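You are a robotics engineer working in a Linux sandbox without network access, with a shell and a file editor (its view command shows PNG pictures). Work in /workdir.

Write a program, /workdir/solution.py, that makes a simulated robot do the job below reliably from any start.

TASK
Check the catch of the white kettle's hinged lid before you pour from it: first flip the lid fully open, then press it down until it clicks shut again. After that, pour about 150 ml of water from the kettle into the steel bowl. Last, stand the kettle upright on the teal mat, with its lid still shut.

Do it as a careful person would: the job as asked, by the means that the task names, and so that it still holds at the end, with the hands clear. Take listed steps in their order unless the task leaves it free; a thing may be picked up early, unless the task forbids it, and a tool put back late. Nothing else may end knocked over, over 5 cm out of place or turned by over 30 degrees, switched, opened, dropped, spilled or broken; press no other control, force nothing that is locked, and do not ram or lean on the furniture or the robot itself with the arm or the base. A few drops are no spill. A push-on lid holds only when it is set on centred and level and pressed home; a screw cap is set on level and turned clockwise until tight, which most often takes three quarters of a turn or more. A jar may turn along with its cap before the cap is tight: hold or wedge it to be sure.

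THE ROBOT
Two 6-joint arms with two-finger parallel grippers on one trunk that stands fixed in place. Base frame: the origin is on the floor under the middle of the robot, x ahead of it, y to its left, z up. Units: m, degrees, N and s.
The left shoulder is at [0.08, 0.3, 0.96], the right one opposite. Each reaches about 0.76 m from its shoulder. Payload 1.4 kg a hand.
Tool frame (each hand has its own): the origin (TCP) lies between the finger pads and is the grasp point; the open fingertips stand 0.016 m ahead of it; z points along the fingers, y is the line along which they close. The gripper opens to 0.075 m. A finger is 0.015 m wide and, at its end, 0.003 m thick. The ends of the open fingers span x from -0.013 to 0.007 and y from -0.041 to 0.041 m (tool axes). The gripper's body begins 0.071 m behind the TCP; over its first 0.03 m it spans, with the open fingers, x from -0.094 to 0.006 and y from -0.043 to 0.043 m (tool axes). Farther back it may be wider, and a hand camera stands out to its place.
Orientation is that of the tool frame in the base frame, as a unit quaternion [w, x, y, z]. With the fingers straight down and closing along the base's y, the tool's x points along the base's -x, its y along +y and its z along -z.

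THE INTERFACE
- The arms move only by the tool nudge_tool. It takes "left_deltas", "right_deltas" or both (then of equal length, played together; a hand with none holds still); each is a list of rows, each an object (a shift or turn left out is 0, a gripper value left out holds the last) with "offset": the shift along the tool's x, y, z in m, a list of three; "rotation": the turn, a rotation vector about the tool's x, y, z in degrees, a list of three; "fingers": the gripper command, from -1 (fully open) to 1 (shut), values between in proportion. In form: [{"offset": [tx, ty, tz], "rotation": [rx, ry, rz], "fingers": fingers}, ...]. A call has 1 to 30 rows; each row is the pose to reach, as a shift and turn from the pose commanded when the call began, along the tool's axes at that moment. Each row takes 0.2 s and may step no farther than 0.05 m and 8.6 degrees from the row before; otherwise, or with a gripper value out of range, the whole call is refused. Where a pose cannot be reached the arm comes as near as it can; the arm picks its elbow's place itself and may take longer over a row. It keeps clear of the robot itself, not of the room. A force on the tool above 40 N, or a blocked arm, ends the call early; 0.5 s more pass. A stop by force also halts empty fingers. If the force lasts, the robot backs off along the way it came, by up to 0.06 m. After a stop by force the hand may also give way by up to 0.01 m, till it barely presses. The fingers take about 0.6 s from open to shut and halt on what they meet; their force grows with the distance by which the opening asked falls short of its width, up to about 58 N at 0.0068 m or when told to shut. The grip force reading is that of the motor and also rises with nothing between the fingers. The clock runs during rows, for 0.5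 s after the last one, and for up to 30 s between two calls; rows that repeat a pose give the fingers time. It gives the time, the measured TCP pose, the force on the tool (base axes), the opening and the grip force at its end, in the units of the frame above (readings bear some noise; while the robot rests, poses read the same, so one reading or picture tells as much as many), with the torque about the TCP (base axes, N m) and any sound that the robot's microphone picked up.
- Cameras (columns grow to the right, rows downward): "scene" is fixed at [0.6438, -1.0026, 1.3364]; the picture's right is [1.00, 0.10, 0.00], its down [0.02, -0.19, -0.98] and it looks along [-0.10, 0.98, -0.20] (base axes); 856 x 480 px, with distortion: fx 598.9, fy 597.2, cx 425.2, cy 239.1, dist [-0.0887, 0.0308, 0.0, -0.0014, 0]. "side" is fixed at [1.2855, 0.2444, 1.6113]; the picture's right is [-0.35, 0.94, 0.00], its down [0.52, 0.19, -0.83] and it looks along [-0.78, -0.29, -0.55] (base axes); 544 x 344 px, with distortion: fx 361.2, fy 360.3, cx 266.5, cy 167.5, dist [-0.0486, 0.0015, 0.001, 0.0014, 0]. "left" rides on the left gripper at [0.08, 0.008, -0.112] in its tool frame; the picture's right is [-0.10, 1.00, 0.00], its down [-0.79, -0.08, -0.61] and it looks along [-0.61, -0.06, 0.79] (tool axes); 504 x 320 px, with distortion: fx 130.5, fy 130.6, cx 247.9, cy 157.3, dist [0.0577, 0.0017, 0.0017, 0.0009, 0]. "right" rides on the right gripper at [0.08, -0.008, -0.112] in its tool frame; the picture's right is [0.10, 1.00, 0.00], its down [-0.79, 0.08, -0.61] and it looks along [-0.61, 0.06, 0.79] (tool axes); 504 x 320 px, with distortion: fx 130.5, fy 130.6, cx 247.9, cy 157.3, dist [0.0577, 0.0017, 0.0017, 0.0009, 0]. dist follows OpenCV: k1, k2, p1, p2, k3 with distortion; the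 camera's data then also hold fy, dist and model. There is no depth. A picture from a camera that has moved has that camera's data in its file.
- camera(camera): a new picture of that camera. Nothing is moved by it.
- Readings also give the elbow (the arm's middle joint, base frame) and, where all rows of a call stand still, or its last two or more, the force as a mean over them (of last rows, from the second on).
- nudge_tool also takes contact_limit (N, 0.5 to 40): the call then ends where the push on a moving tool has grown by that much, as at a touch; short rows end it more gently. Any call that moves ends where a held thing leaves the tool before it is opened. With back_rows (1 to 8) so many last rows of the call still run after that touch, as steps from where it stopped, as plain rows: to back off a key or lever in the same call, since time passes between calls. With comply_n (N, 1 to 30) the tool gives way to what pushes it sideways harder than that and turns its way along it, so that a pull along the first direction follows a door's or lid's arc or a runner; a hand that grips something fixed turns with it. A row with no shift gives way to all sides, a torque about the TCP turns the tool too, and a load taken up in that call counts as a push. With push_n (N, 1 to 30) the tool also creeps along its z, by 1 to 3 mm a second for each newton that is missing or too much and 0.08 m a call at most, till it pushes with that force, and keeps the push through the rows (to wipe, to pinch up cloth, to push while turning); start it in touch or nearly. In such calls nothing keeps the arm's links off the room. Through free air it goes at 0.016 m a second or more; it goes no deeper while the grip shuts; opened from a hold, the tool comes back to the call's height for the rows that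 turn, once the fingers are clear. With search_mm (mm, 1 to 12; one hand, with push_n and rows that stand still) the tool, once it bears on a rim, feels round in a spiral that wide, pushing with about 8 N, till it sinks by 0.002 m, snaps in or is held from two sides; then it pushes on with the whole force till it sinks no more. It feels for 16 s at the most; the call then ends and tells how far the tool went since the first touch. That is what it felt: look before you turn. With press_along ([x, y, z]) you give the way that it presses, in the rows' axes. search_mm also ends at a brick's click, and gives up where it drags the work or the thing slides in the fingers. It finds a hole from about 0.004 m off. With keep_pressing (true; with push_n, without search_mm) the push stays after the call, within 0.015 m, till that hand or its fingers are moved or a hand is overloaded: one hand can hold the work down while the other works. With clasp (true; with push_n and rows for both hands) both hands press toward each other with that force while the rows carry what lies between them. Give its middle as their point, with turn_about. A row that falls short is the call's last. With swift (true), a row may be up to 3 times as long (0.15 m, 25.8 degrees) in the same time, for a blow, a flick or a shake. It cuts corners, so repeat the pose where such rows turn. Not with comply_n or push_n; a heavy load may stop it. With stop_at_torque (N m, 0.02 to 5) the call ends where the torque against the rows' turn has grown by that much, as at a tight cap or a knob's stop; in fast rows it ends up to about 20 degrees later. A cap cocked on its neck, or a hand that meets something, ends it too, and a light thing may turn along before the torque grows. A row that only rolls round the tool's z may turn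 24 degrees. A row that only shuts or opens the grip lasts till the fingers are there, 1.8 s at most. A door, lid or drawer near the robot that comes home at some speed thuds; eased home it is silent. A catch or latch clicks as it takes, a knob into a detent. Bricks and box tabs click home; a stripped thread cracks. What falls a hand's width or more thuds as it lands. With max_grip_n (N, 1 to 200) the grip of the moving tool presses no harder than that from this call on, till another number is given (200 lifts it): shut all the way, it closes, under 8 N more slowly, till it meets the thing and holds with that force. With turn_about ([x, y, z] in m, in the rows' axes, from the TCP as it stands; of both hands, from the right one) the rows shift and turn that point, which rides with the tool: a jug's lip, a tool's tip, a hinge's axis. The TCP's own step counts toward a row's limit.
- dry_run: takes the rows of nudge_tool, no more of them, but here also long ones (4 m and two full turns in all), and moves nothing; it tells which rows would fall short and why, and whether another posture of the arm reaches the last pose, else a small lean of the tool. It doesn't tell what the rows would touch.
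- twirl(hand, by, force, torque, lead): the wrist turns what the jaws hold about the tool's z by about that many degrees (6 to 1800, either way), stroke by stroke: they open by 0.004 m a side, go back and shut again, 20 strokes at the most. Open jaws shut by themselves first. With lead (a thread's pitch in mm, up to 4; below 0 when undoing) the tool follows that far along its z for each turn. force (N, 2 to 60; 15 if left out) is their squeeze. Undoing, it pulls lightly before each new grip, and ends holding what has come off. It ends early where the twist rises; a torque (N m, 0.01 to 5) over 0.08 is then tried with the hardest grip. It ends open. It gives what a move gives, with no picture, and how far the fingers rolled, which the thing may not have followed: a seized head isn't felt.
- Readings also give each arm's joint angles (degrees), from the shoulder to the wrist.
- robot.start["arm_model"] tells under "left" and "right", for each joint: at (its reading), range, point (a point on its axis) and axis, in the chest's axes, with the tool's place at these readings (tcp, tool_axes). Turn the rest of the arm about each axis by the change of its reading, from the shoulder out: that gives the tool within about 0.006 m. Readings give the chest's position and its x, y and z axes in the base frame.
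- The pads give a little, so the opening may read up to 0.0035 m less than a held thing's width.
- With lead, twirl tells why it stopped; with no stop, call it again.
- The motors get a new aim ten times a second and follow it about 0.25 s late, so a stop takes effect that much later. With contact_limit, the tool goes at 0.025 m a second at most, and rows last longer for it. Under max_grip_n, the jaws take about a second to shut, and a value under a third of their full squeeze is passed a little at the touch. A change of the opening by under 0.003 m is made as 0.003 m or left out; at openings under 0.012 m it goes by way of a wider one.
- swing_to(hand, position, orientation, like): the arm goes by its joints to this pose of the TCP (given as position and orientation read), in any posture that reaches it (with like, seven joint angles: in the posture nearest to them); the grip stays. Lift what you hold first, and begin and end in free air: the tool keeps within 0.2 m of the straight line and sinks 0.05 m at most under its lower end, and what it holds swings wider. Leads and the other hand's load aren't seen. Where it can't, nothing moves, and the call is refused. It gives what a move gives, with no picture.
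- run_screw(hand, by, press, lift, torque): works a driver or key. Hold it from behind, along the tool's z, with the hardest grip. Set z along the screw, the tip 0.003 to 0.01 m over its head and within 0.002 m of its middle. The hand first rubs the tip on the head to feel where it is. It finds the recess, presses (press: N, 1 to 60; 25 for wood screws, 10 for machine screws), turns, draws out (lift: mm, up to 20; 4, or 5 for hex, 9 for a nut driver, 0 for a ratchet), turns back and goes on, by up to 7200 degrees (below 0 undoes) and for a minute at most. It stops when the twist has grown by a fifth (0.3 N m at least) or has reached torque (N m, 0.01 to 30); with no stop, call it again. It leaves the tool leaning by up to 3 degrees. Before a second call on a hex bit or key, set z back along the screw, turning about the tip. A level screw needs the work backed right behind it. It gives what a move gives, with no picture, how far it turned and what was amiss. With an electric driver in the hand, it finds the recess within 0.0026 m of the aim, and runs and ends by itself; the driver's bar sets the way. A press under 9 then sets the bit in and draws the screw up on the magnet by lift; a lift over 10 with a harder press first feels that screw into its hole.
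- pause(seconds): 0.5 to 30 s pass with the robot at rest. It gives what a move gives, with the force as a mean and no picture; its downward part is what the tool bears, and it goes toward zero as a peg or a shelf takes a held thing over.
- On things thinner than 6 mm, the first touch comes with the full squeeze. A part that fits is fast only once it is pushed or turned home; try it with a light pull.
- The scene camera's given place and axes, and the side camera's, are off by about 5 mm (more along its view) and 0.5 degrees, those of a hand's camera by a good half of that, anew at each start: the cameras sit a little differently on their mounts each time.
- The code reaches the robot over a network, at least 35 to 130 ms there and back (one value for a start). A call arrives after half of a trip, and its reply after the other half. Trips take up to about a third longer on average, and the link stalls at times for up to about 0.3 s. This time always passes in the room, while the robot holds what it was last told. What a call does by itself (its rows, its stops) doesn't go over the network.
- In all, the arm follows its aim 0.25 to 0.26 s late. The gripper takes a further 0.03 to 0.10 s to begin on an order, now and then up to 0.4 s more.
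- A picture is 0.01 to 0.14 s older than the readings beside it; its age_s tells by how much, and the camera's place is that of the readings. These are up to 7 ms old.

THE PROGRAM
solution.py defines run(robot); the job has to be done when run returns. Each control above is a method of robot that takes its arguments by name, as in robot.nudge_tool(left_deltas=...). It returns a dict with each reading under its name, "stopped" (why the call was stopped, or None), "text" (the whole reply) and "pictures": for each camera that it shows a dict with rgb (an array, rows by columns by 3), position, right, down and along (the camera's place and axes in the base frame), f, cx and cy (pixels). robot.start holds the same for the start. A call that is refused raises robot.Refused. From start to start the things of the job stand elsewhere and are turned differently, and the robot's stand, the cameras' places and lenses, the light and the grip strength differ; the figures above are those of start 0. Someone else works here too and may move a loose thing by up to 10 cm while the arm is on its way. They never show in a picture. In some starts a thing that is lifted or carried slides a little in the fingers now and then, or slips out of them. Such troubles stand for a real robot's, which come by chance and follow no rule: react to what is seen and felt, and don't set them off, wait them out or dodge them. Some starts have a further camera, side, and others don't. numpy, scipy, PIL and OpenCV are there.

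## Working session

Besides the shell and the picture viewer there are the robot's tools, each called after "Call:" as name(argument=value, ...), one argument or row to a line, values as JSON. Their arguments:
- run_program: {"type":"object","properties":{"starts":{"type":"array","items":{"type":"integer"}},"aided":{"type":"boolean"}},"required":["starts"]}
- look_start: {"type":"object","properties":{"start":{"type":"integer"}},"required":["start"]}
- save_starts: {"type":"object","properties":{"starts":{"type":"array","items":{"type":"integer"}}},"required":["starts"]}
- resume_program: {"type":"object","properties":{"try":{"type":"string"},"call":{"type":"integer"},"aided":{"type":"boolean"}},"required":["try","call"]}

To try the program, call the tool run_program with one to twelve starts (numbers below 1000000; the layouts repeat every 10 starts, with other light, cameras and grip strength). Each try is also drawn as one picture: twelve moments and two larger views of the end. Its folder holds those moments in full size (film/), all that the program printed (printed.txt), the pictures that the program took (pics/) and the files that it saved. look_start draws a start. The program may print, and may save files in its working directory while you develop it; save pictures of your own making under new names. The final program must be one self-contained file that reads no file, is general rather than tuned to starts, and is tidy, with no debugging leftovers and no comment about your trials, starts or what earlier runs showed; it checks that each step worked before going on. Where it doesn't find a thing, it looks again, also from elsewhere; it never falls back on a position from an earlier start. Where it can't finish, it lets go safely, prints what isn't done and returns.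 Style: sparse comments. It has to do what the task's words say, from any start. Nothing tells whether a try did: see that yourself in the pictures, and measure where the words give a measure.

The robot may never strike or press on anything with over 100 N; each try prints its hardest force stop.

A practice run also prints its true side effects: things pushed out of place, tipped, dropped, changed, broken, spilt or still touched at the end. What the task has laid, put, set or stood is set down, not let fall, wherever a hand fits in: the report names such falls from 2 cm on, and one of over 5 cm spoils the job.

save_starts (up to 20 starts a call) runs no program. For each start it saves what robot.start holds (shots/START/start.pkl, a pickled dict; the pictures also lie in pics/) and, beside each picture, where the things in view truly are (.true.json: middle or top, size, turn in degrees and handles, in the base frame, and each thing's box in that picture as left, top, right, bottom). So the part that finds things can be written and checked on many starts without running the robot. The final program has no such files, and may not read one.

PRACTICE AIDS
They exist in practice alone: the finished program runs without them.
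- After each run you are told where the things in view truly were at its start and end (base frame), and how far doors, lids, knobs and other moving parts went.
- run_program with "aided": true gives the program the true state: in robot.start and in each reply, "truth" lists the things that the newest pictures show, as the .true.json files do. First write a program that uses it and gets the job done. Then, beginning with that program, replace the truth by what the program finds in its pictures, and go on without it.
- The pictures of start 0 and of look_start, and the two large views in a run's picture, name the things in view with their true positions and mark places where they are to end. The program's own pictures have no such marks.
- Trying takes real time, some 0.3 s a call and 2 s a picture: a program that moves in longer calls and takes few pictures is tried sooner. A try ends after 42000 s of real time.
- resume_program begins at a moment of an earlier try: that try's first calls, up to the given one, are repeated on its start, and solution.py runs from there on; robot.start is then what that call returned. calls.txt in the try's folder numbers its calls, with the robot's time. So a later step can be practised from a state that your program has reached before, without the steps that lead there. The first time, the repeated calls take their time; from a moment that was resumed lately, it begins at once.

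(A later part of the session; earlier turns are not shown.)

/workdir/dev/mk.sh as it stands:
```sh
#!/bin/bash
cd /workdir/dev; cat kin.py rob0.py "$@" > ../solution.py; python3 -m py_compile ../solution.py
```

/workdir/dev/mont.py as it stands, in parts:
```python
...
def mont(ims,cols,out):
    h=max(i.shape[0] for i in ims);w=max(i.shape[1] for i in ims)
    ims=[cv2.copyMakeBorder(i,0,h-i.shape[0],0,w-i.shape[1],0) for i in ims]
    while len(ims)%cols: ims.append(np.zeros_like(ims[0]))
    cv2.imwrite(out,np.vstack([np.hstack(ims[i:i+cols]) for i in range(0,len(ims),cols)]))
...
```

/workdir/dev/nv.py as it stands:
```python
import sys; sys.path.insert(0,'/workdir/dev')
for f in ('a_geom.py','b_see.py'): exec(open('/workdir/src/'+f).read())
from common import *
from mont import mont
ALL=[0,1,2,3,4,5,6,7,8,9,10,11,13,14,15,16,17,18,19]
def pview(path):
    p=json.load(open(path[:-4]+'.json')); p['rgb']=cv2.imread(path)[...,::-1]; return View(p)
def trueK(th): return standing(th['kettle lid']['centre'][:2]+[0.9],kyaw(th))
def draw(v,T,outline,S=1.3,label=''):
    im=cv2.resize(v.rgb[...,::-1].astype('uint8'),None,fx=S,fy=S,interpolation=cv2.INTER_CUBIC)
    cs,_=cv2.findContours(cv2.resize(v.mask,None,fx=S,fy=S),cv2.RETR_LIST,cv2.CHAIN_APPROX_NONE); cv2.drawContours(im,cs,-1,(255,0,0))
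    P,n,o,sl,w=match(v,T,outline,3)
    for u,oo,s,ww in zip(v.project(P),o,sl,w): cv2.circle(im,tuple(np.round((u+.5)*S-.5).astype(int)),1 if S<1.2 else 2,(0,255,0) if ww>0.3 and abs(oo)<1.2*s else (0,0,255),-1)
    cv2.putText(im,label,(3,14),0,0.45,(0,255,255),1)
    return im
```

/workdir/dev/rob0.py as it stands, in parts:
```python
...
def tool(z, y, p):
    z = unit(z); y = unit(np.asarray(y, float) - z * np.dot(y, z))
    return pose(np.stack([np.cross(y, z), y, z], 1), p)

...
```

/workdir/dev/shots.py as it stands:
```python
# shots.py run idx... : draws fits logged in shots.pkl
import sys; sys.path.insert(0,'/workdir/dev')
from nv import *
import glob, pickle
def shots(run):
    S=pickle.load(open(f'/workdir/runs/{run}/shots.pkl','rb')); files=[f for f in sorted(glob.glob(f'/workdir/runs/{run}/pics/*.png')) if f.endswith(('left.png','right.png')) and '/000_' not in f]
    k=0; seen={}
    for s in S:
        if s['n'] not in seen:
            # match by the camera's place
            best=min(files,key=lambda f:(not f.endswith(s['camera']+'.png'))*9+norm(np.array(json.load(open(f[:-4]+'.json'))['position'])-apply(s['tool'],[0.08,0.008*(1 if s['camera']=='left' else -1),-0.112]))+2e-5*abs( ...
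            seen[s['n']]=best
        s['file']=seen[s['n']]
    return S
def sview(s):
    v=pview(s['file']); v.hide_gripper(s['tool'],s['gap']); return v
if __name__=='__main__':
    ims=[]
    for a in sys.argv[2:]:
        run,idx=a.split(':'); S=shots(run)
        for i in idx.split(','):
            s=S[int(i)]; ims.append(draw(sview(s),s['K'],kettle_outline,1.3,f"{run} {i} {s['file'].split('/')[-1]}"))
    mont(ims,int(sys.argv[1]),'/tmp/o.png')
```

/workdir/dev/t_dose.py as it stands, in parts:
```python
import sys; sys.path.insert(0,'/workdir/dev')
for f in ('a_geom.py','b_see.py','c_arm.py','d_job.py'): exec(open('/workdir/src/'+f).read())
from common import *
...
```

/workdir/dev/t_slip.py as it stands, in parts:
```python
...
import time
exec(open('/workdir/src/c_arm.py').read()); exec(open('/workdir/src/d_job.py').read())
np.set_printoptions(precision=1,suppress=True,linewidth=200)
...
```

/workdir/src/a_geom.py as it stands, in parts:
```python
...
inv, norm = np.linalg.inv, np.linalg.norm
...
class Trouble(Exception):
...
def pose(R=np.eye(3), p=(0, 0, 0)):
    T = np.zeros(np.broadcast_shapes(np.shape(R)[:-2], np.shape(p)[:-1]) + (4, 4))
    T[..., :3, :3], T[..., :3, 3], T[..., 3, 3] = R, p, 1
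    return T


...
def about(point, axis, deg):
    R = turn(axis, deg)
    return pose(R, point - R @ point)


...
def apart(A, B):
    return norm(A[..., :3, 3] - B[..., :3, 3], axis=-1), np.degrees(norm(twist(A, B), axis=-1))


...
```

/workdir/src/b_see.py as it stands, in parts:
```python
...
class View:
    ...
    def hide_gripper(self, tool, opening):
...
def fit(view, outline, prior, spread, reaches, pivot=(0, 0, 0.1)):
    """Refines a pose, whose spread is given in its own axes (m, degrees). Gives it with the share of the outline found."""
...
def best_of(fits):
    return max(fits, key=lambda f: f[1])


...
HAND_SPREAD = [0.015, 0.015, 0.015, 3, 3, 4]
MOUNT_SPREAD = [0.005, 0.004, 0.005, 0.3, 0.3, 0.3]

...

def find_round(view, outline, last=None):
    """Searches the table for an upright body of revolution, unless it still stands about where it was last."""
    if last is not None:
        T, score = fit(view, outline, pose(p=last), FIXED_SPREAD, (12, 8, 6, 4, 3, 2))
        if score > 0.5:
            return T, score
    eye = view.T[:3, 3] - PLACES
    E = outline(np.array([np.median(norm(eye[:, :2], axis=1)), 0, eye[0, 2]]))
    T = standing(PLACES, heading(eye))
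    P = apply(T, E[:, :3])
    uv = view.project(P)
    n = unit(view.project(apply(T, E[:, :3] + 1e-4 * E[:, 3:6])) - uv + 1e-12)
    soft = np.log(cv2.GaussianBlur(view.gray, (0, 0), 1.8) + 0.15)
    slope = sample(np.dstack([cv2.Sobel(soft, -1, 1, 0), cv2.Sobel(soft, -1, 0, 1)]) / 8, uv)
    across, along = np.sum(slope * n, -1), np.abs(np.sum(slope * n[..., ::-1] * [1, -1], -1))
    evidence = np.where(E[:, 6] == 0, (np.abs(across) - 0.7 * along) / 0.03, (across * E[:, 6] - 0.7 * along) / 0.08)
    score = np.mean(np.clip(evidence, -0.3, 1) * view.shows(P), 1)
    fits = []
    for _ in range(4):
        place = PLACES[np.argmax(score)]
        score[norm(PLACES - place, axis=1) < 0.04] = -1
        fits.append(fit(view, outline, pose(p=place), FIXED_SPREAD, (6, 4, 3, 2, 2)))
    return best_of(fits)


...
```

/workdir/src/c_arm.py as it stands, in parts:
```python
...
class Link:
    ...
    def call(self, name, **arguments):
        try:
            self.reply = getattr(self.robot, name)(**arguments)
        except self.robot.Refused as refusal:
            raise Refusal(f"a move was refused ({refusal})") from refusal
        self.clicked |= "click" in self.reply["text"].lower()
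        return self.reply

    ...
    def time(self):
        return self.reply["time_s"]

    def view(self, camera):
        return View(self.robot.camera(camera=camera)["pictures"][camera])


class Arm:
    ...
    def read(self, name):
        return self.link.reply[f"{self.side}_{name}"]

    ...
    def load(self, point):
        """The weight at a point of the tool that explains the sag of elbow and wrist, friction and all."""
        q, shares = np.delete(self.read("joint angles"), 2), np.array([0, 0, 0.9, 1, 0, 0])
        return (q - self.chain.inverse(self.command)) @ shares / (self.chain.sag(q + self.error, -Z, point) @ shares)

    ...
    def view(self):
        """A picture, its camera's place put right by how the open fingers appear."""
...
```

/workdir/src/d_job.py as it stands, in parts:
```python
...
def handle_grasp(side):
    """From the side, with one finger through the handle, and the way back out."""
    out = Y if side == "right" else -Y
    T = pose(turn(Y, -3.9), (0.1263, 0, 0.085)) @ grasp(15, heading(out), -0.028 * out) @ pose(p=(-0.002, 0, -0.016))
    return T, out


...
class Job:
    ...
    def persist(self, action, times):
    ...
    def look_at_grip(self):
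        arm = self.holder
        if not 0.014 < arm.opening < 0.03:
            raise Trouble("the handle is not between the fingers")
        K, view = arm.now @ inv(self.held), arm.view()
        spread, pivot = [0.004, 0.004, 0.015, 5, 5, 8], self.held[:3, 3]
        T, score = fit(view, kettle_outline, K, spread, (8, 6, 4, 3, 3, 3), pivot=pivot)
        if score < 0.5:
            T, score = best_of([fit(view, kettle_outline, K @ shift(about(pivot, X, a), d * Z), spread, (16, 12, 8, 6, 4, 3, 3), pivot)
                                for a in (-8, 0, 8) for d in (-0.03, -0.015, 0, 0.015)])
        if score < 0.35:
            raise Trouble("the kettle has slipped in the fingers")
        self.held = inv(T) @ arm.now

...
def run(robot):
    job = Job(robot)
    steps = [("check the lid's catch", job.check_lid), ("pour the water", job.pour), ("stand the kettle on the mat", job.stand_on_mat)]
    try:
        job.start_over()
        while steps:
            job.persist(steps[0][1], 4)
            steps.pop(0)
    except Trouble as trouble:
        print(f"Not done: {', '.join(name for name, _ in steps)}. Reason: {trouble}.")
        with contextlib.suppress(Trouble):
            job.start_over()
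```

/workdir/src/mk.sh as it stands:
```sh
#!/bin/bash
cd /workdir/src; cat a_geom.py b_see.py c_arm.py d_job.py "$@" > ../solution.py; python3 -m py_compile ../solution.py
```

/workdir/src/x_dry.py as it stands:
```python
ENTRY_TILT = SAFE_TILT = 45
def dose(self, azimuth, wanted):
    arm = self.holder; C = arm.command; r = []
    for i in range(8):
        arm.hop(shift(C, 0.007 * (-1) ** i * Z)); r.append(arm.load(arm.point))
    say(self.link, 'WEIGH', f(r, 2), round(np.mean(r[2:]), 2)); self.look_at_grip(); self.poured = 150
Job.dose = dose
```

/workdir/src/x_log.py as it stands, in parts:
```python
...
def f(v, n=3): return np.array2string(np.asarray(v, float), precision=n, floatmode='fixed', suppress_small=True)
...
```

View /tmp/o.png

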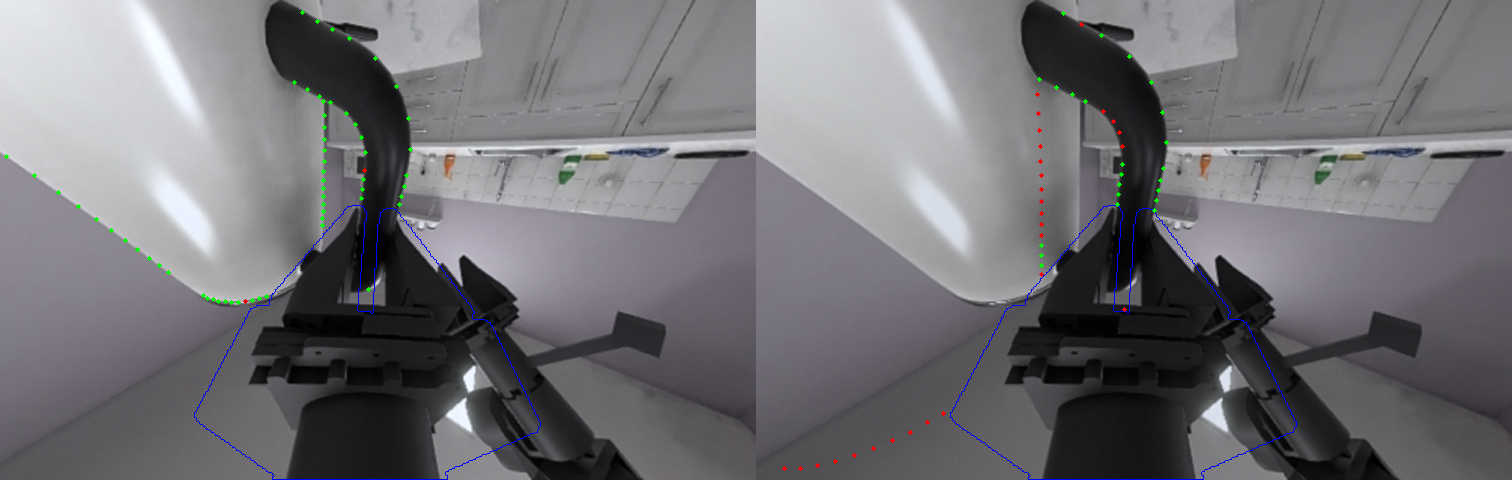

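```bash
cd /workdir/src
python3 - <<'E'
s=open('b_see.py').read()
s=s.replace("MOUNT_SPREAD = [","GRIP_SPREAD = [0.004, 0.004, 0.015, 5, 5, 8]\nMOUNT_SPREAD = [")
s=s.replace('''def find_round(view''','''def find_held(view, K, pivot):
    """Finds the kettle in the hand, where it may have slid along its handle and swung about the fingers."""
    T, score = fit(view, kettle_outline, K, GRIP_SPREAD, (8, 6, 4, 3, 3, 3), pivot)
    for size in (1, 1.75, 2.5, 3.25):
        if score < 0.5:
            starts = [K @ about(pivot, X, size * a) @ about(pivot, Z, size * b) @ pose(p=size * d * Z)
                      for a in (-7, 0, 7) for b in (-9, 0, 9) for d in (-0.016, -0.008, 0.004)]
            found = best_of([fit(view, kettle_outline, start, GRIP_SPREAD, (16, 12, 8, 6, 4, 3), pivot) for start in starts])[0]
            T, score = best_of([(T, score), fit(view, kettle_outline, found, GRIP_SPREAD, (6, 4, 3, 3), pivot)])
    return T, score


def find_round(view''')
open('b_see.py','w').write(s)
s=open('d_job.py').read()
old=s[s.index('        if not 0.014 < arm.opening < 0.03:\n            raise Trouble("the handle is not'):s.index('        if score < 0.35:')]
new='''        if arm.opening > 0.024:  # the fingers may have given and be shutting again
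            self.link.call("pause", seconds=1.5)
        if not 0.014 < arm.opening < 0.03:
            raise Trouble("the handle is not between the fingers")
        T, score = find_held(arm.view(), arm.now @ inv(self.held), self.held[:3, 3])
'''
s=s.replace(old,new)
s=s.replace("job.persist(steps[0][1], 4)","job.persist(steps[0][1], 6)")
open('d_job.py','w').write(s)
E
cd ../dev; cat > t_slip2.py <<'E'
from shots import *
import time
exec(open('/workdir/src/c_arm.py').read()); exec(open('/workdir/src/d_job.py').read())
np.set_printoptions(precision=1,suppress=True,linewidth=200)
def tool_of(v,side):
    j=np.array([[0.10,1,0],[-0.79,0.08,-0.61],[-0.61,0.06,0.79]]) if side=='right' else np.array([[-0.10,1,0],[-0.79,-0.08,-0.61],[-0.61,-0.06,0.79]])
    return v.T@inv(pose(Rotation.from_matrix(j.T).as_matrix(),(0.08,-0.008 if side=='right' else 0.008,-0.112)))
def test(f):
    side='right' if 'right' in f else 'left'; v=pview(f); tool=tool_of(v,side); v.hide_gripper(tool,0.022); hold=handle_grasp(side)[0]
    t0=time.process_time(); T,s=find_held(v,tool@inv(hold),hold[:3,3]); H=inv(T)@tool
    print(f[14:],round(s,2),(H-hold)[:3,3]*1000,np.degrees(Rotation.from_matrix(hold[:3,:3]@H[:3,:3].T).as_rotvec()),round(time.process_time()-t0,2)); return draw(v,T,kettle_outline,0.9,f[14:])
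F=['/workdir/runs/041_start161/pics/206_right.png','/workdir/runs/041_start161/pics/207_right.png']
for d in sorted(glob.glob('/workdir/runs/0[2-4]*/shots.pkl')):
    run=d.split('/')[3]
    if run<'027': continue
    S=[s for s in pickle.load(open(d,'rb')) if s['tag']=='grip' and apart(inv(s['K'])@s['tool'],handle_grasp(s['camera'])[0])[0]>0.0135]
    if S: F.append([s for s in shots(run) if s['n']==S[0]['n']][0]['file'])
mont([test(f) for f in F],4,'/tmp/o.png')
E
OMP_NUM_THREADS=1 python3 t_slip2.py
```

```text
041_start161/pics/206_right.png 0.9 [-7.   5.  31.7] [16.1 -5.5 25.4] 1.13
041_start161/pics/207_right.png 0.89 [-6.8  4.9 31.6] [16.1 -5.7 25.4] 1.14
027_start101/pics/259_left.png 0.79 [-5.   0.1 17.9] [-8.3 -0.5 -4.9] 0.59
027_start110/pics/250_left.png 0.83 [-5.9  1.1 21. ] [-7.9 -0.4 -4.2] 0.57
033_start142/pics/266_left.png 0.79 [-5.  -0.2 24.7] [-7.3 -1.  -4.5] 0.61
038_start119/pics/234_right.png 0.67 [-0.5 -3.5  7.4] [10.7 -1.6  2.4] 0.55
038_start121/pics/259_right.png 0.6 [-3.3  4.  10. ] [10.7 -0.5 -1.2] 0.57
038_start126/pics/098_right.png 0.76 [-2.8  3.8 20.3] [ 5.4 -0.9  3.1] 0.56
041_start173/pics/100_right.png 0.79 [-4.1  2.7 27.7] [12.2 -0.9  5.9] 0.59
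```

View /tmp/o.png

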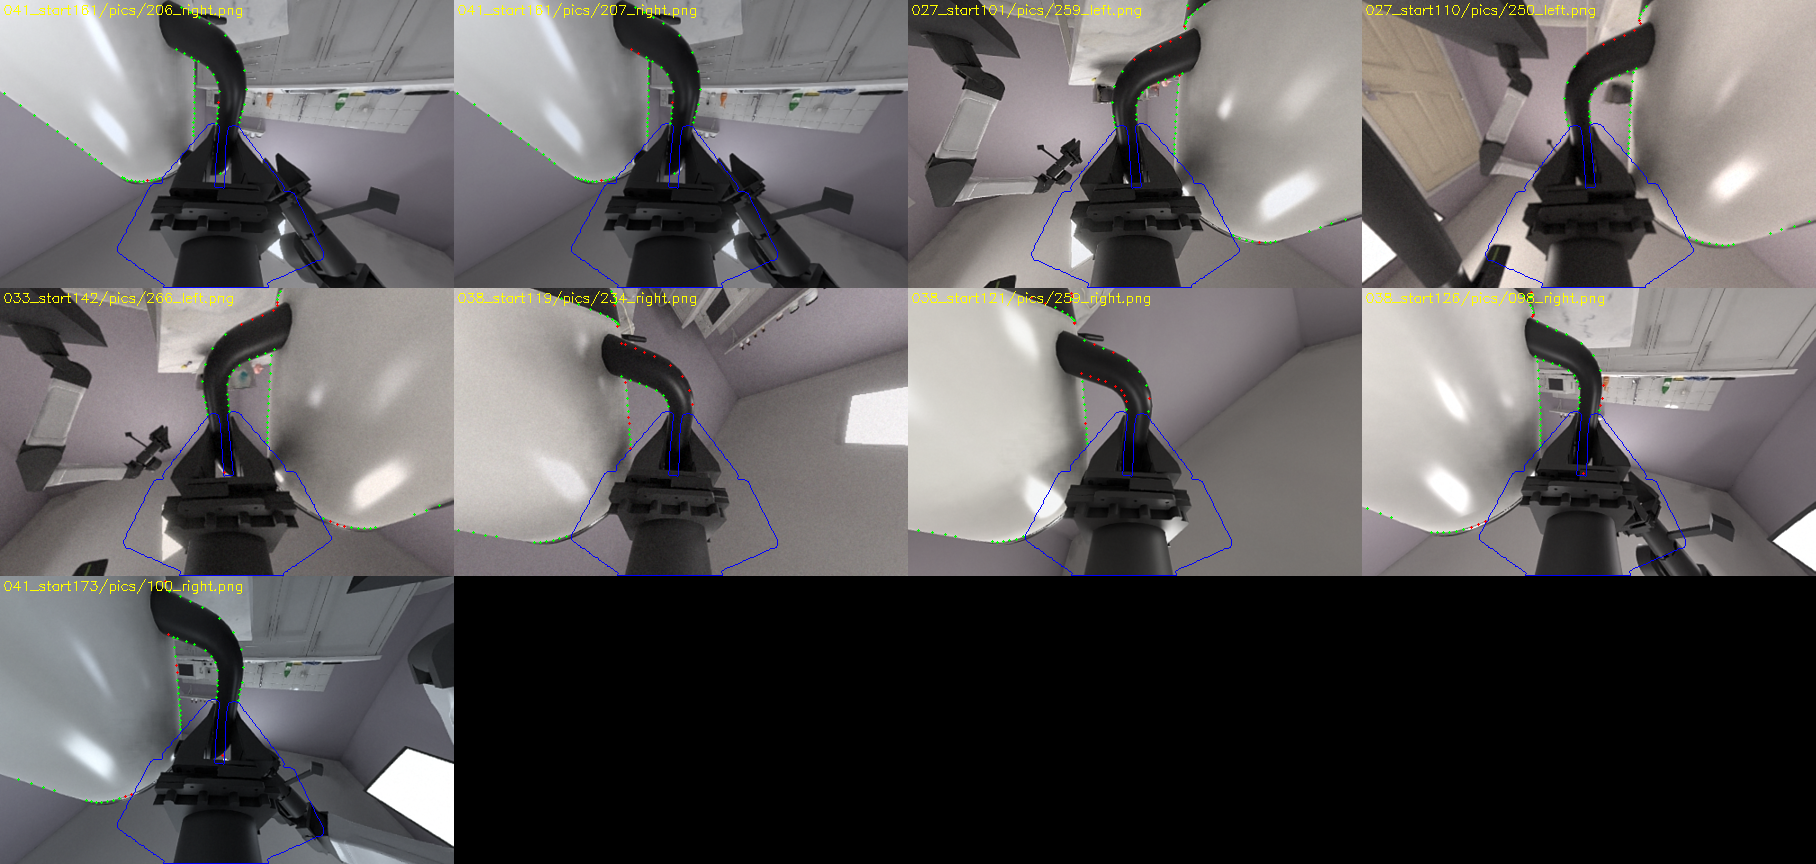

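```bash
cd /workdir/src; ./mk.sh x_log.py x_dry.py
```

```text
(no output)
```

Call:
run_program(
  starts=[161,165,168,173,142,126,101,110,174,175,176,177],
  aided=true,
)

```text
start 161: the program ran to its end; ended at 173 s after 198 calls; force stops 0; side effects: none; picture: runs/042_start161/film.png
truly, at the start (base frame, m): kettle lid middle [0.472, 0.164, 1.099], turned to -0.0 degrees (shut 0.0, open 82.0); kettle middle [0.491, 0.144, 0.998], turned -45.0 degrees; steel mixing bowl middle [0.498, -0.234, 0.962], turned -78.0 degrees; silicone mat middle [0.7, 0.044, 0.903], turned -90.0 degrees; silicone spatula middle [0.468, -0.531, 0.906], turned -90.0 degrees; kettle switch middle [0.44, 0.058, 0.922], turned to -0.0 degrees (shut 0.0, open 14.0); medium glass beaker middle [0.701, 0.223, 0.947], turned -102.0 degrees; rinsing beaker middle [0.724, 0.35, 0.963], turned -82.0 degrees; cream jar lid middle [0.665, -0.55, 0.949], turned -80.0 degrees
truly, at the end (base frame, m): kettle lid middle [0.685, 0.036, 1.105], turned to -0.0 degrees (shut 0.0, open 82.0); kettle middle [0.662, 0.052, 1.004], turned 146.0 degrees; steel mixing bowl middle [0.498, -0.234, 0.962], turned -78.0 degrees; silicone mat middle [0.7, 0.044, 0.903], turned -90.0 degrees; silicone spatula middle [0.468, -0.531, 0.906], turned -90.0 degrees
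truly, parts that move: kettle lid turns from 0 (shut) to 82 (open) degrees: -0 at the start, -0 to 82 on the way, -0 at the end; kettle switch turns from 0 (shut) to 14 (open) degrees: -0 at the start, -0 to -0 on the way, 0 at the end
[ 141.5   293 #157] WEIGH [11.67 11.32 11.41 11.48 11.48 11.47 11.56 11.27] 11.45

start 165: the program ran to its end; ended at 243 s after 269 calls; force stops 0; side effects: none; picture: runs/042_start165/film.png
truly, at the start (base frame, m): kettle lid middle [0.439, 0.095, 1.099], turned to -0.0 degrees (shut 0.0, open 82.0); kettle middle [0.433, 0.123, 0.998], turned 103.0 degrees; steel mixing bowl middle [0.455, -0.21, 0.962], turned -177.0 degrees; silicone mat middle [0.716, -0.019, 0.903], turned 9.0 degrees; kettle switch middle [0.522, 0.168, 0.922], turned to -0.0 degrees (shut 0.0, open 14.0); silicone spatula middle [0.468, -0.581, 0.906], turned -90.0 degrees; medium glass beaker middle [0.701, 0.188, 0.947], turned -102.0 degrees; rinsing beaker middle [0.724, 0.315, 0.963], turned -82.0 degrees
truly, at the end (base frame, m): kettle lid middle [0.711, -0.017, 1.105], turned to -0.0 degrees (shut 0.0, open 82.0); kettle middle [0.685, -0.027, 1.004], turned -157.0 degrees; steel mixing bowl middle [0.455, -0.21, 0.962], turned -177.0 degrees; silicone mat middle [0.716, -0.019, 0.903], turned 9.0 degrees; silicone spatula middle [0.468, -0.581, 0.906], turned -90.0 degrees
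truly, parts that move: kettle lid turns from 0 (shut) to 82 (open) degrees: -0 at the start, -0 to 82 on the way, -0 at the end; kettle switch turns from 0 (shut) to 14 (open) degrees: -0 at the start, -0 to -0 on the way, 0 at the end
[ 150.9   300 #161] WEIGH [11.61 10.85 10.93 10.94 11.03 10.93 11.19 10.82] 10.97

start 168: the program ran to its end; ended at 211 s after 241 calls; force stops 0; side effects: none; picture: runs/042_start168/film.png
truly, at the start (base frame, m): kettle lid middle [0.459, 0.247, 1.099], turned to -0.0 degrees (shut 0.0, open 82.0); kettle middle [0.455, 0.219, 0.998], turned -97.0 degrees; steel mixing bowl middle [0.561, -0.165, 0.962], turned 1.0 degrees; silicone mat middle [0.734, 0.19, 0.903], turned -23.0 degrees; kettle switch middle [0.357, 0.206, 0.922], turned to -0.0 degrees (shut 0.0, open 14.0); silicone spatula middle [0.468, -0.481, 0.906], turned -90.0 degrees; medium glass beaker middle [0.654, 0.379, 0.947], turned -102.0 degrees; cream jar lid middle [0.665, -0.5, 0.949], turned -80.0 degrees; cream jar middle [0.665, -0.5, 0.926], turned -80.0 degrees; cream jar lid middle [0.645, -0.625, 0.949], turned -60.0 degrees
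truly, at the end (base frame, m): kettle lid middle [0.727, 0.185, 1.105], turned to -0.0 degrees (shut 0.0, open 82.0); kettle middle [0.707, 0.165, 1.004], turned -134.0 degrees; steel mixing bowl middle [0.561, -0.165, 0.962], turned 1.0 degrees; silicone mat middle [0.734, 0.19, 0.903], turned -23.0 degrees; silicone spatula middle [0.468, -0.481, 0.906], turned -90.0 degrees
truly, parts that move: kettle lid turns from 0 (shut) to 82 (open) degrees: -0 at the start, -0 to 82 on the way, -0 at the end; kettle switch turns from 0 (shut) to 14 (open) degrees: -0 at the start, -0 to -0 on the way, 0 at the end
[ 126.7   263 #140] WEIGH [11.20 10.97 11.11 10.94 10.95 10.84 10.94 11.07] 10.98

start 173: the program ran to its end; ended at 185 s after 220 calls; force stops 0; side effects: none; picture: runs/042_start173/film.png
truly, at the start (base frame, m): kettle lid middle [0.448, 0.152, 1.099], turned to -0.0 degrees (shut 0.0, open 82.0); kettle middle [0.42, 0.159, 0.998], turned 167.0 degrees; steel mixing bowl middle [0.582, -0.218, 0.962], turned 85.0 degrees; silicone mat middle [0.743, 0.044, 0.903], turned -3.0 degrees; kettle switch middle [0.419, 0.259, 0.922], turned to -0.0 degrees (shut 0.0, open 14.0); silicone spatula middle [0.468, -0.531, 0.906], turned -90.0 degrees; medium glass beaker middle [0.701, 0.248, 0.947], turned -102.0 degrees; rinsing beaker middle [0.724, 0.375, 0.963], turned -82.0 degrees; cream jar lid middle [0.665, -0.55, 0.949], turned -80.0 degrees
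truly, at the end (base frame, m): kettle lid middle [0.736, 0.035, 1.105], turned to -0.0 degrees (shut 0.0, open 82.0); kettle middle [0.711, 0.022, 1.004], turned -152.0 degrees; steel mixing bowl middle [0.582, -0.218, 0.962], turned 85.0 degrees; silicone mat middle [0.743, 0.044, 0.903], turned -3.0 degrees; silicone spatula middle [0.468, -0.531, 0.906], turned -90.0 degrees
truly, parts that move: kettle lid turns from 0 (shut) to 82 (open) degrees: -0 at the start, -0 to 82 on the way, -0 at the end; kettle switch turns from 0 (shut) to 14 (open) degrees: -0 at the start, -0 to -0 on the way, 0 at the end; blender run button slides from 0 (shut) to 3 (open) mm: -0 at the start, -0 to -0 on the way, -0 at the end
[  99.3   205 #116] WEIGH [11.12 11.06 11.05 11.13 10.87 11.10 10.93 11.03] 11.02

start 142: the program ran to its end; ended at 207 s after 237 calls; force stops 0; side effects: none; picture: runs/042_start142/film.png
truly, at the start (base frame, m): kettle lid middle [0.484, 0.241, 1.099], turned to -0.0 degrees (shut 0.0, open 82.0); kettle middle [0.456, 0.24, 0.998], turned -177.0 degrees; steel mixing bowl middle [0.546, -0.155, 0.962], turned -142.0 degrees; silicone mat middle [0.713, 0.143, 0.903], turned 102.0 degrees; silicone spatula middle [0.468, -0.481, 0.906], turned -90.0 degrees; kettle switch middle [0.427, 0.336, 0.922], turned to -0.0 degrees (shut 0.0, open 14.0); cream jar lid middle [0.665, -0.5, 0.949], turned -80.0 degrees; cream jar middle [0.665, -0.5, 0.926], turned -80.0 degrees; cream jar lid middle [0.645, -0.625, 0.949], turned -60.0 degrees
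truly, at the end (base frame, m): kettle lid middle [0.712, 0.143, 1.105], turned to -0.0 degrees (shut 0.0, open 82.0); kettle middle [0.686, 0.133, 1.004], turned -157.0 degrees; steel mixing bowl middle [0.546, -0.155, 0.962], turned -142.0 degrees; silicone mat middle [0.713, 0.143, 0.903], turned 102.0 degrees; silicone spatula middle [0.468, -0.481, 0.906], turned -90.0 degrees
truly, parts that move: kettle lid turns from 0 (shut) to 82 (open) degrees: -0 at the start, -0 to 82 on the way, -0 at the end; kettle switch turns from 0 (shut) to 14 (open) degrees: -0 at the start, -0 to -0 on the way, 0 at the end
[ 122.5   252 #134] WEIGH [11.28 10.90 11.05 11.01 10.88 10.88 10.64 10.85] 10.89

start 126: the program ran to its end; ended at 242 s after 263 calls; force stops 0; side effects: none; picture: runs/042_start126/film.png
truly, at the start (base frame, m): kettle lid middle [0.543, 0.227, 1.099], turned to -0.0 degrees (shut 0.0, open 82.0); kettle middle [0.542, 0.199, 0.998], turned -90.0 degrees; steel mixing bowl middle [0.478, -0.252, 0.962], turned -101.0 degrees; silicone mat middle [0.754, 0.14, 0.903], turned -175.0 degrees; kettle switch middle [0.446, 0.174, 0.922], turned to -0.0 degrees (shut 0.0, open 14.0); silicone spatula middle [0.468, -0.581, 0.906], turned -90.0 degrees; medium glass beaker middle [0.701, 0.315, 0.947], turned -102.0 degrees; rinsing beaker middle [0.724, 0.442, 0.963], turned -82.0 degrees
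truly, at the end (base frame, m): kettle lid middle [0.744, 0.134, 1.105], turned to -0.0 degrees (shut 0.0, open 82.0); kettle middle [0.722, 0.116, 1.004], turned -140.0 degrees; steel mixing bowl middle [0.478, -0.252, 0.962], turned -101.0 degrees; silicone mat middle [0.754, 0.14, 0.903], turned -175.0 degrees; silicone spatula middle [0.468, -0.581, 0.906], turned -90.0 degrees
truly, parts that move: kettle lid turns from 0 (shut) to 82 (open) degrees: -0 at the start, -0 to 82 on the way, -0 at the end; kettle switch turns from 0 (shut) to 14 (open) degrees: -0 at the start, -0 to -0 on the way, 0 at the end
[ 152.5   325 #161] WEIGH [11.46 11.05 11.02 11.13 11.11 11.11 11.01 11.11] 11.08

start 101: the program ran to its end; ended at 353 s after 384 calls; force stops 0; side effects: none; picture: runs/042_start101/film.png
truly, at the start (base frame, m): kettle lid middle [0.472, 0.164, 1.099], turned to -0.0 degrees (shut 0.0, open 82.0); kettle middle [0.491, 0.144, 0.998], turned -45.0 degrees; steel mixing bowl middle [0.498, -0.234, 0.962], turned -78.0 degrees; silicone mat middle [0.7, 0.044, 0.903], turned -90.0 degrees; silicone spatula middle [0.468, -0.531, 0.906], turned -90.0 degrees; kettle switch middle [0.44, 0.058, 0.922], turned to -0.0 degrees (shut 0.0, open 14.0); medium glass beaker middle [0.701, 0.223, 0.947], turned -102.0 degrees; rinsing beaker middle [0.724, 0.35, 0.963], turned -82.0 degrees; cream jar lid middle [0.665, -0.55, 0.949], turned -80.0 degrees
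truly, at the end (base frame, m): kettle lid middle [0.692, 0.043, 1.105], turned to -0.0 degrees (shut 0.0, open 82.0); kettle middle [0.665, 0.037, 1.004], turned -166.0 degrees; steel mixing bowl middle [0.498, -0.234, 0.962], turned -78.0 degrees; silicone mat middle [0.7, 0.044, 0.903], turned -90.0 degrees; silicone spatula middle [0.468, -0.531, 0.906], turned -90.0 degrees
truly, parts that move: kettle lid turns from 0 (shut) to 82 (open) degrees: -0 at the start, -0 to 82 on the way, -0 at the end; kettle switch turns from 0 (shut) to 14 (open) degrees: -0 at the start, -0 to -0 on the way, 0 at the end
[ 163.9   343 #172] WEIGH [11.67 11.21 11.30 11.38 11.20 11.10 11.20 11.20] 11.23
Trying again: the kettle has slid in the fingers.

start 110: the program ran to its end; ended at 248 s after 271 calls; force stops 0; side effects: none; picture: runs/042_start110/film.png
truly, at the start (base frame, m): kettle lid middle [0.467, 0.134, 1.099], turned to -0.0 degrees (shut 0.0, open 82.0); kettle middle [0.495, 0.133, 0.998], turned -3.0 degrees; steel mixing bowl middle [0.498, -0.248, 0.962], turned 97.0 degrees; silicone mat middle [0.749, 0.045, 0.903], turned 90.0 degrees; silicone spatula middle [0.468, -0.531, 0.906], turned -90.0 degrees; kettle switch middle [0.515, 0.035, 0.922], turned to -0.0 degrees (shut 0.0, open 14.0); medium glass beaker middle [0.701, 0.24, 0.947], turned -102.0 degrees; rinsing beaker middle [0.724, 0.367, 0.963], turned -82.0 degrees; cream jar lid middle [0.665, -0.55, 0.949], turned -80.0 degrees
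truly, at the end (base frame, m): kettle lid middle [0.747, 0.04, 1.105], turned to -0.0 degrees (shut 0.0, open 82.0); kettle middle [0.723, 0.027, 1.004], turned -150.0 degrees; steel mixing bowl middle [0.498, -0.248, 0.962], turned 97.0 degrees; silicone mat middle [0.749, 0.045, 0.903], turned 90.0 degrees; silicone spatula middle [0.468, -0.531, 0.906], turned -90.0 degrees
truly, parts that move: kettle lid turns from 0 (shut) to 82 (open) degrees: -0 at the start, -0 to 82 on the way, -0 at the end; kettle switch turns from 0 (shut) to 14 (open) degrees: -0 at the start, -0 to -0 on the way, 0 at the end; blender run button slides from 0 (shut) to 3 (open) mm: -0 at the start, -0 to -0 on the way, -0 at the end
[ 155.4   317 #162] WEIGH [11.83 11.01 11.47 11.28 11.19 11.45 11.28 11.47] 11.36

start 174: the program ran to its end; ended at 189 s after 210 calls; force stops 0; side effects: none; picture: runs/042_start174/film.png
truly, at the start (base frame, m): kettle lid middle [0.493, 0.021, 1.099], turned to -0.0 degrees (shut 0.0, open 82.0); kettle middle [0.484, -0.006, 0.998], turned -109.0 degrees; steel mixing bowl middle [0.51, -0.353, 0.962], turned 2.0 degrees; silicone mat middle [0.7, -0.058, 0.903], turned -90.0 degrees; silicone spatula middle [0.468, -0.631, 0.906], turned -90.0 degrees; kettle switch middle [0.384, 0.004, 0.922], turned to -0.0 degrees (shut 0.0, open 14.0); rinsing beaker middle [0.724, 0.248, 0.963], turned -82.0 degrees; medium glass beaker middle [0.701, 0.121, 0.947], turned -102.0 degrees
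truly, at the end (base frame, m): kettle lid middle [0.691, -0.055, 1.105], turned to -0.0 degrees (shut 0.0, open 82.0); kettle middle [0.673, -0.033, 1.004], turned 131.0 degrees; steel mixing bowl middle [0.51, -0.353, 0.962], turned 2.0 degrees; silicone mat middle [0.7, -0.058, 0.903], turned -90.0 degrees; silicone spatula middle [0.468, -0.631, 0.906], turned -90.0 degrees
truly, parts that move: kettle lid turns from 0 (shut) to 82 (open) degrees: -0 at the start, -0 to 82 on the way, -0 at the end; kettle switch turns from 0 (shut) to 14 (open) degrees: -0 at the start, -0 to -0 on the way, 0 at the end
Trying again: the left arm was stopped (stopped in row 16 (left hand): the held thing left the tool; the comma
[ 155.3   326 #166] WEIGH [11.26 11.20 11.13 11.28 11.03 11.43 11.03 11.19] 11.18

start 175: the program ran to its end; ended at 222 s after 260 calls; force stops 0; side effects: none; picture: runs/042_start175/film.png
truly, at the start (base frame, m): kettle lid middle [0.439, 0.095, 1.099], turned to -0.0 degrees (shut 0.0, open 82.0); kettle middle [0.433, 0.123, 0.998], turned 103.0 degrees; steel mixing bowl middle [0.455, -0.21, 0.962], turned -177.0 degrees; silicone mat middle [0.716, -0.019, 0.903], turned 9.0 degrees; kettle switch middle [0.522, 0.168, 0.922], turned to -0.0 degrees (shut 0.0, open 14.0); silicone spatula middle [0.468, -0.581, 0.906], turned -90.0 degrees; medium glass beaker middle [0.701, 0.188, 0.947], turned -102.0 degrees; rinsing beaker middle [0.724, 0.315, 0.963], turned -82.0 degrees
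truly, at the end (base frame, m): kettle lid middle [0.71, -0.023, 1.105], turned to -0.0 degrees (shut 0.0, open 82.0); kettle middle [0.683, -0.029, 1.004], turned -165.0 degrees; steel mixing bowl middle [0.455, -0.21, 0.962], turned -177.0 degrees; silicone mat middle [0.716, -0.019, 0.903], turned 9.0 degrees; silicone spatula middle [0.468, -0.581, 0.906], turned -90.0 degrees
truly, parts that move: kettle lid turns from 0 (shut) to 82 (open) degrees: -0 at the start, -0 to 82 on the way, -0 at the end; kettle switch turns from 0 (shut) to 14 (open) degrees: -0 at the start, -0 to -0 on the way, 0 at the end
[ 134.7   268 #150] WEIGH [11.27 10.99 11.07 10.76 10.94 10.66 10.94 11.21] 10.93

start 176: the program ran to its end; ended at 210 s after 237 calls; force stops 0; side effects: none; picture: runs/042_start176/film.png
truly, at the start (base frame, m): kettle lid middle [0.543, 0.227, 1.099], turned to -0.0 degrees (shut 0.0, open 82.0); kettle middle [0.542, 0.199, 0.998], turned -90.0 degrees; steel mixing bowl middle [0.478, -0.252, 0.962], turned -101.0 degrees; silicone mat middle [0.754, 0.14, 0.903], turned -175.0 degrees; kettle switch middle [0.446, 0.174, 0.922], turned to -0.0 degrees (shut 0.0, open 14.0); silicone spatula middle [0.468, -0.581, 0.906], turned -90.0 degrees; medium glass beaker middle [0.701, 0.315, 0.947], turned -102.0 degrees; rinsing beaker middle [0.724, 0.442, 0.963], turned -82.0 degrees
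truly, at the end (base frame, m): kettle lid middle [0.743, 0.138, 1.105], turned to -0.0 degrees (shut 0.0, open 82.0); kettle middle [0.721, 0.12, 1.004], turned -141.0 degrees; steel mixing bowl middle [0.478, -0.252, 0.962], turned -101.0 degrees; silicone mat middle [0.754, 0.14, 0.903], turned -175.0 degrees; silicone spatula middle [0.468, -0.581, 0.906], turned -90.0 degrees
truly, parts that move: kettle lid turns from 0 (shut) to 82 (open) degrees: -0 at the start, -0 to 82 on the way, -0 at the end; kettle switch turns from 0 (shut) to 14 (open) degrees: -0 at the start, -0 to -0 on the way, 0 at the end
[ 123.8   249 #134] WEIGH [11.84 11.41 11.33 11.38 11.13 11.54 11.05 11.65] 11.35

start 177: the program ran to its end; ended at 194 s after 236 calls; force stops 0; side effects: none; picture: runs/042_start177/film.png
truly, at the start (base frame, m): kettle lid middle [0.424, 0.178, 1.099], turned to -0.0 degrees (shut 0.0, open 82.0); kettle middle [0.417, 0.15, 0.998], turned -103.0 degrees; steel mixing bowl middle [0.461, -0.22, 0.962], turned -34.0 degrees; silicone mat middle [0.709, 0.119, 0.903], turned -155.0 degrees; kettle switch middle [0.318, 0.148, 0.922], turned to 0.0 degrees (shut 0.0, open 14.0); silicone spatula middle [0.468, -0.581, 0.906], turned -90.0 degrees; medium glass beaker middle [0.701, 0.312, 0.947], turned -102.0 degrees; rinsing beaker middle [0.724, 0.439, 0.963], turned -82.0 degrees
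truly, at the end (base frame, m): kettle lid middle [0.7, 0.109, 1.105], turned to -0.0 degrees (shut 0.0, open 82.0); kettle middle [0.676, 0.094, 1.004], turned -145.0 degrees; steel mixing bowl middle [0.461, -0.22, 0.962], turned -34.0 degrees; silicone mat middle [0.709, 0.119, 0.903], turned -155.0 degrees; silicone spatula middle [0.468, -0.581, 0.906], turned -90.0 degrees
truly, parts that move: kettle lid turns from 0 (shut) to 82 (open) degrees: -0 at the start, -0 to 82 on the way, -0 at the end; kettle switch turns from 0 (shut) to 14 (open) degrees: 0 at the start, 0 to 0 on the way, 0 at the end
[ 114.3   237 #134] WEIGH [11.77 11.47 11.44 11.36 11.54 11.57 11.29 11.56] 11.46
```

```bash
cd /workdir/runs; for s in 101 174; do echo "=== $s"; grep -n -B16 -A16 "Trying again" 042_start$s/log.txt | grep -v "   mount" | cut -c1-250; done
```

```text
=== 101
139-[ 214.3   439 #228]   sight l 0.75 K [0.424 0.206 0.901] yaw -156 up [-0.04 -0.05] tool [ 0.123 -0.071  0.100]  lid -0.0 [0.415, 0.204, 1.099] yaw -156.0 tilt 0 foot 0.9
141-[ 215.7   441 #230]   sight l 0.73 K [0.428 0.205 0.905] yaw -158 up [-0.05 -0.03] tool [ 0.128 -0.030  0.094]  lid -0.0 [0.415, 0.204, 1.099] yaw -156.0 tilt 0 foot 0.9
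143-[ 218.8   445 #234]   sight l 0.74 K [0.430 0.201 0.907] yaw -158 up [-0.06 -0.01] tool [0.127 0.012 0.088]  lid -0.0 [0.415, 0.204, 1.099] yaw -156.0 tilt 0 foot 0.9
144-[ 222.2   450 #238]   grip l 0.71 0.0209 held [0.126 0.012 0.091] [ 0.04  0.97 -0.25] com [ 0.0068  0.1180 -0.0130] K [0.429 0.203 0.907] up [-0.06 -0.02  1.00] W 11  lid -0.0 [0.415, 0.204, 1.099] yaw -156.0 tilt 0 foot 0.9
145-[ 222.2   450 #238] calibrated [-1.0 -0.7  0.1  0.5  1.0  3.7]
146-[ 222.2   450 #238] == take_handle gaps 0.0209 0.0485
147-[ 222.2   451 #239]   grip l 0.69 0.0209 held [0.126 0.011 0.091] [ 0.05  0.97 -0.25] com [ 0.0071  0.1180 -0.0132] K [0.422 0.213 0.900] up [ 0.00 -0.00  1.00] W 11  lid -0.0 [0.415, 0.204, 1.099] yaw -156.0 tilt 0 foot 0.9
148-[ 225.2   455 #242]      go l F -8.2 at [0.3156 0.1399 0.9916] err [2. 0. 1.] lag [ 0.0  2.0  2.6 10.7  1.6  4.6] 0.0209
149-[ 228.8   461 #246]      go l F -11.0 at [0.3166 0.1402 1.0477] err [ 2.  1. -2.] lag [ 0.1  2.7  4.4 13.8  2.3  5.4] 0.0212
150-[ 228.8   462 #247]   grip l 0.78 0.0212 held [0.123 0.011 0.116] [-0.06  1.00 -0.06] com [ 0.0287  0.1171 -0.0019] K [0.421 0.222 0.939] up [ 0.05 -0.19  0.98] W 11  lid -0.0 [0.424, 0.175, 1.129] yaw -163.0 tilt 11 foot 0.919
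151-[ 228.8   462 #247] TROUBLE in check_grip the kettle has slid in the fingers best 0.78  lid -0.0 [0.424, 0.175, 1.129] yaw -163.0 tilt 11 foot 0.919
152-[ 228.8   462 #247] TROUBLE in lift the kettle has slid in the fingers best 0.78  lid -0.0 [0.424, 0.175, 1.129] yaw -163.0 tilt 11 foot 0.919
153-[ 228.8   462 #247] TROUBLE in pass_to the kettle has slid in the fingers best 0.78  lid -0.0 [0.424, 0.175, 1.129] yaw -163.0 tilt 11 foot 0.919
154-[ 228.8   462 #247] TROUBLE in stand_on_mat the kettle has slid in the fingers best 0.78  lid -0.0 [0.424, 0.175, 1.129] yaw -163.0 tilt 11 foot 0.919
155:Trying again: the kettle has slid in the fingers.
156-[ 228.8   462 #247] == come_back gaps 0.0212 0.0485
157-[ 228.8   463 #248]   grip l 0.78 0.0212 held [0.123 0.012 0.116] [-0.07  1.00 -0.06] com [ 0.0289  0.1171 -0.0019] K [0.421 0.222 0.938] up [ 0.05 -0.19  0.98] W 11  lid -0.0 [0.424, 0.175, 1.13] yaw -163.0 tilt 11 foot 0.92
158-[ 231.5   468 #251] over [0.420 0.218 0.900] carried [0.428 0.222 0.954]  lid -0.0 [0.416, 0.208, 1.148] yaw -158.0 tilt 1 foot 0.946
159-[ 231.5   468 #251] == bring_over gaps 0.0212 0.0485
160-[ 233.5   471 #253]      go l F -11.0 at [0.3157 0.1516 1.0438] err [3. 0. 9.] lag [ 0.0  2.2  2.9 15.6  0.9  5.9] 0.0212
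161-[ 236.9   476 #257]      go l F -7.7 at [0.3126 0.1510 1.0182] err [ 0. -0.  3.] lag [ 0.1  1.3  2.1 11.9  0.7  5.0] 0.0212
162-[ 238.6   479 #258]      go l F 0.0 at [0.3115 0.1506 1.0162] err [-1. -1.  1.] lag [ 0.1 -0.4 -0.2  0.5  0.0  0.5] 0.0212
163-[ 238.6   479 #258] == set_down gaps 0.0212 0.0485
164-[ 238.6   479 #258] == put_aside gaps 0.0212 0.0485
165-[ 239.4   480 #259]      go l F 0.0 at [0.3114 0.1508 1.0164] err [-0.  0.  0.] lag [-0.1  0.0 -0.1  0.0 -0.2  0.2] 0.0212
166-[ 250.1   492 #270] == withdraw gaps 0.049 0.0485
167-[ 254.5   496 #271] == withdraw gaps 0.049 0.0485
168-[ 255.3   498 #274] find bowl [ 0.499 -0.230  0.900] [0.80 0.65] [[0.498, -0.234, 0.962]]
169-[ 255.3   498 #274] find kettle [0.417 0.222 0.900] [0.75 0.59]  lid -0.0 [0.412, 0.208, 1.099] yaw -159.0 tilt 0 foot 0.9
170-[ 255.3   498 #274]    yaw -160
171-[ 255.3   498 #274] == start_over gaps 0.049 0.0485
=== 174
10-[  11.8    20 #8]    yaw -109
11-[  11.8    20 #8] stroke 20 -59 -100 [-0.034  0.034  0.000] margin -106
13-[  14.7    23 #10]   sight l 0.75 K [0.484 0.026 0.895] yaw -108 up [0.05 0.01] tool [-0.011 -0.013  0.260]  lid -0.0 [0.493, 0.021, 1.099] yaw -109.0 tilt 0 foot 0.9
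15-[  15.7    24 #12]   sight l 0.75 K [0.486 0.027 0.894] yaw -108 up [0.04 0.01] tool [-0.008 -0.011  0.257]  lid -0.0 [0.493, 0.021, 1.099] yaw -109.0 tilt 0 foot 0.9
17-[  17.4    27 #15]   sight l 0.69 K [0.491 0.028 0.895] yaw -106 up [0.02 0.00] tool [-0.008 -0.008  0.232]  lid -0.0 [0.493, 0.021, 1.099] yaw -109.0 tilt 0 foot 0.9
19-[  19.2    29 #18]   sight l 0.73 K [0.497 0.027 0.895] yaw -110 up [-0.00  0.01] tool [-0.007 -0.011  0.222]  lid -0.0 [0.493, 0.021, 1.099] yaw -109.0 tilt 0 foot 0.9
20-[  22.1    33 #21]      go l F 0.0 at [0.4907 0.0373 1.1137] err [0. 0. 0.] lag [-0.1 -0.0 -0.0 -0.0 -0.1  0.1] 0.0225
22-[  22.1    33 #22]   sight l 0.76 K [0.498 0.030 0.895] yaw -109 up [-0.00  0.00] tool [-0.005 -0.009  0.219]  lid 0.0 [0.493, 0.021, 1.099] yaw -109.0 tilt 0 foot 0.9
23-[  22.1    33 #22] == take_knob gaps 0.0225 0.075
24-[  26.2    40 #23] >> nudge_tool ['stopped in row 16 (left hand): the held thing left the tool; the commanded pose is now the measured one']
25-[  26.2    40 #23] TROUBLE in check_lid the left arm was stopped (stopped in row 16 (left hand): the held thing left the tool; the commanded pose is now the measured one) best 0.76  lid 0.0 [0.493, 0.021, 1.099] yaw -109.0 tilt 0 foot 0.9
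26:Trying again: the left arm was stopped (stopped in row 16 (left hand): the held thing left the tool; the commanded pose is now the measured one).
27-[  27.0    41 #24]      go l F 0.0 at [0.4810 0.0563 1.1159] err [0. 0. 0.] lag [ 0.0 -0.0 -0.0  0.0  0.0  0.0] 0.0
28-[  30.9    44 #26] == withdraw gaps 0.0486 0.075
29-[  34.5    47 #27] == withdraw gaps 0.0486 0.075
30-[  35.2    49 #30] find bowl [ 0.512 -0.356  0.900] [0.65 0.61] [[0.51, -0.353, 0.962]]
31-[  35.2    49 #30] find kettle [0.485 0.018 0.900] [0.65 0.66]  lid 2.8 [0.482, 0.015, 1.102] yaw -135.0 tilt 0 foot 0.9
32-[  35.2    50 #30]    yaw -135
33-[  35.2    50 #30] == start_over gaps 0.0486 0.075
35-[  38.6    53 #32]   sight l 0.72 K [0.483 0.027 0.895] yaw -136 up [ 0.02 -0.01] tool [ 0.020 -0.057  0.285]  lid 2.8 [0.482, 0.015, 1.102] yaw -135.0 tilt 0 foot 0.9
36-[  38.6    55 #34] find kettle [0.485 0.018 0.900] [0.65 0.60]  lid 2.8 [0.482, 0.015, 1.102] yaw -135.0 tilt 0 foot 0.9
37-[  38.6    55 #34]    yaw -136
38-[  38.6    55 #34] stroke 25 -37 -84 [-0.040  0.027  0.000] margin -84
40-[  41.0    57 #36]   sight l 0.71 K [0.490 0.028 0.898] yaw -133 up [-0.02 -0.02] tool [-0.008 -0.005  0.261]  lid 2.8 [0.482, 0.015, 1.102] yaw -135.0 tilt 0 foot 0.9
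42-[  42.0    59 #38]   sight l 0.71 K [0.487 0.031 0.899] yaw -137 up [ 0.01 -0.03] tool [-0.002 -0.009  0.254]  lid 2.8 [0.482, 0.015, 1.102] yaw -135.0 tilt 0 foot 0.9
```

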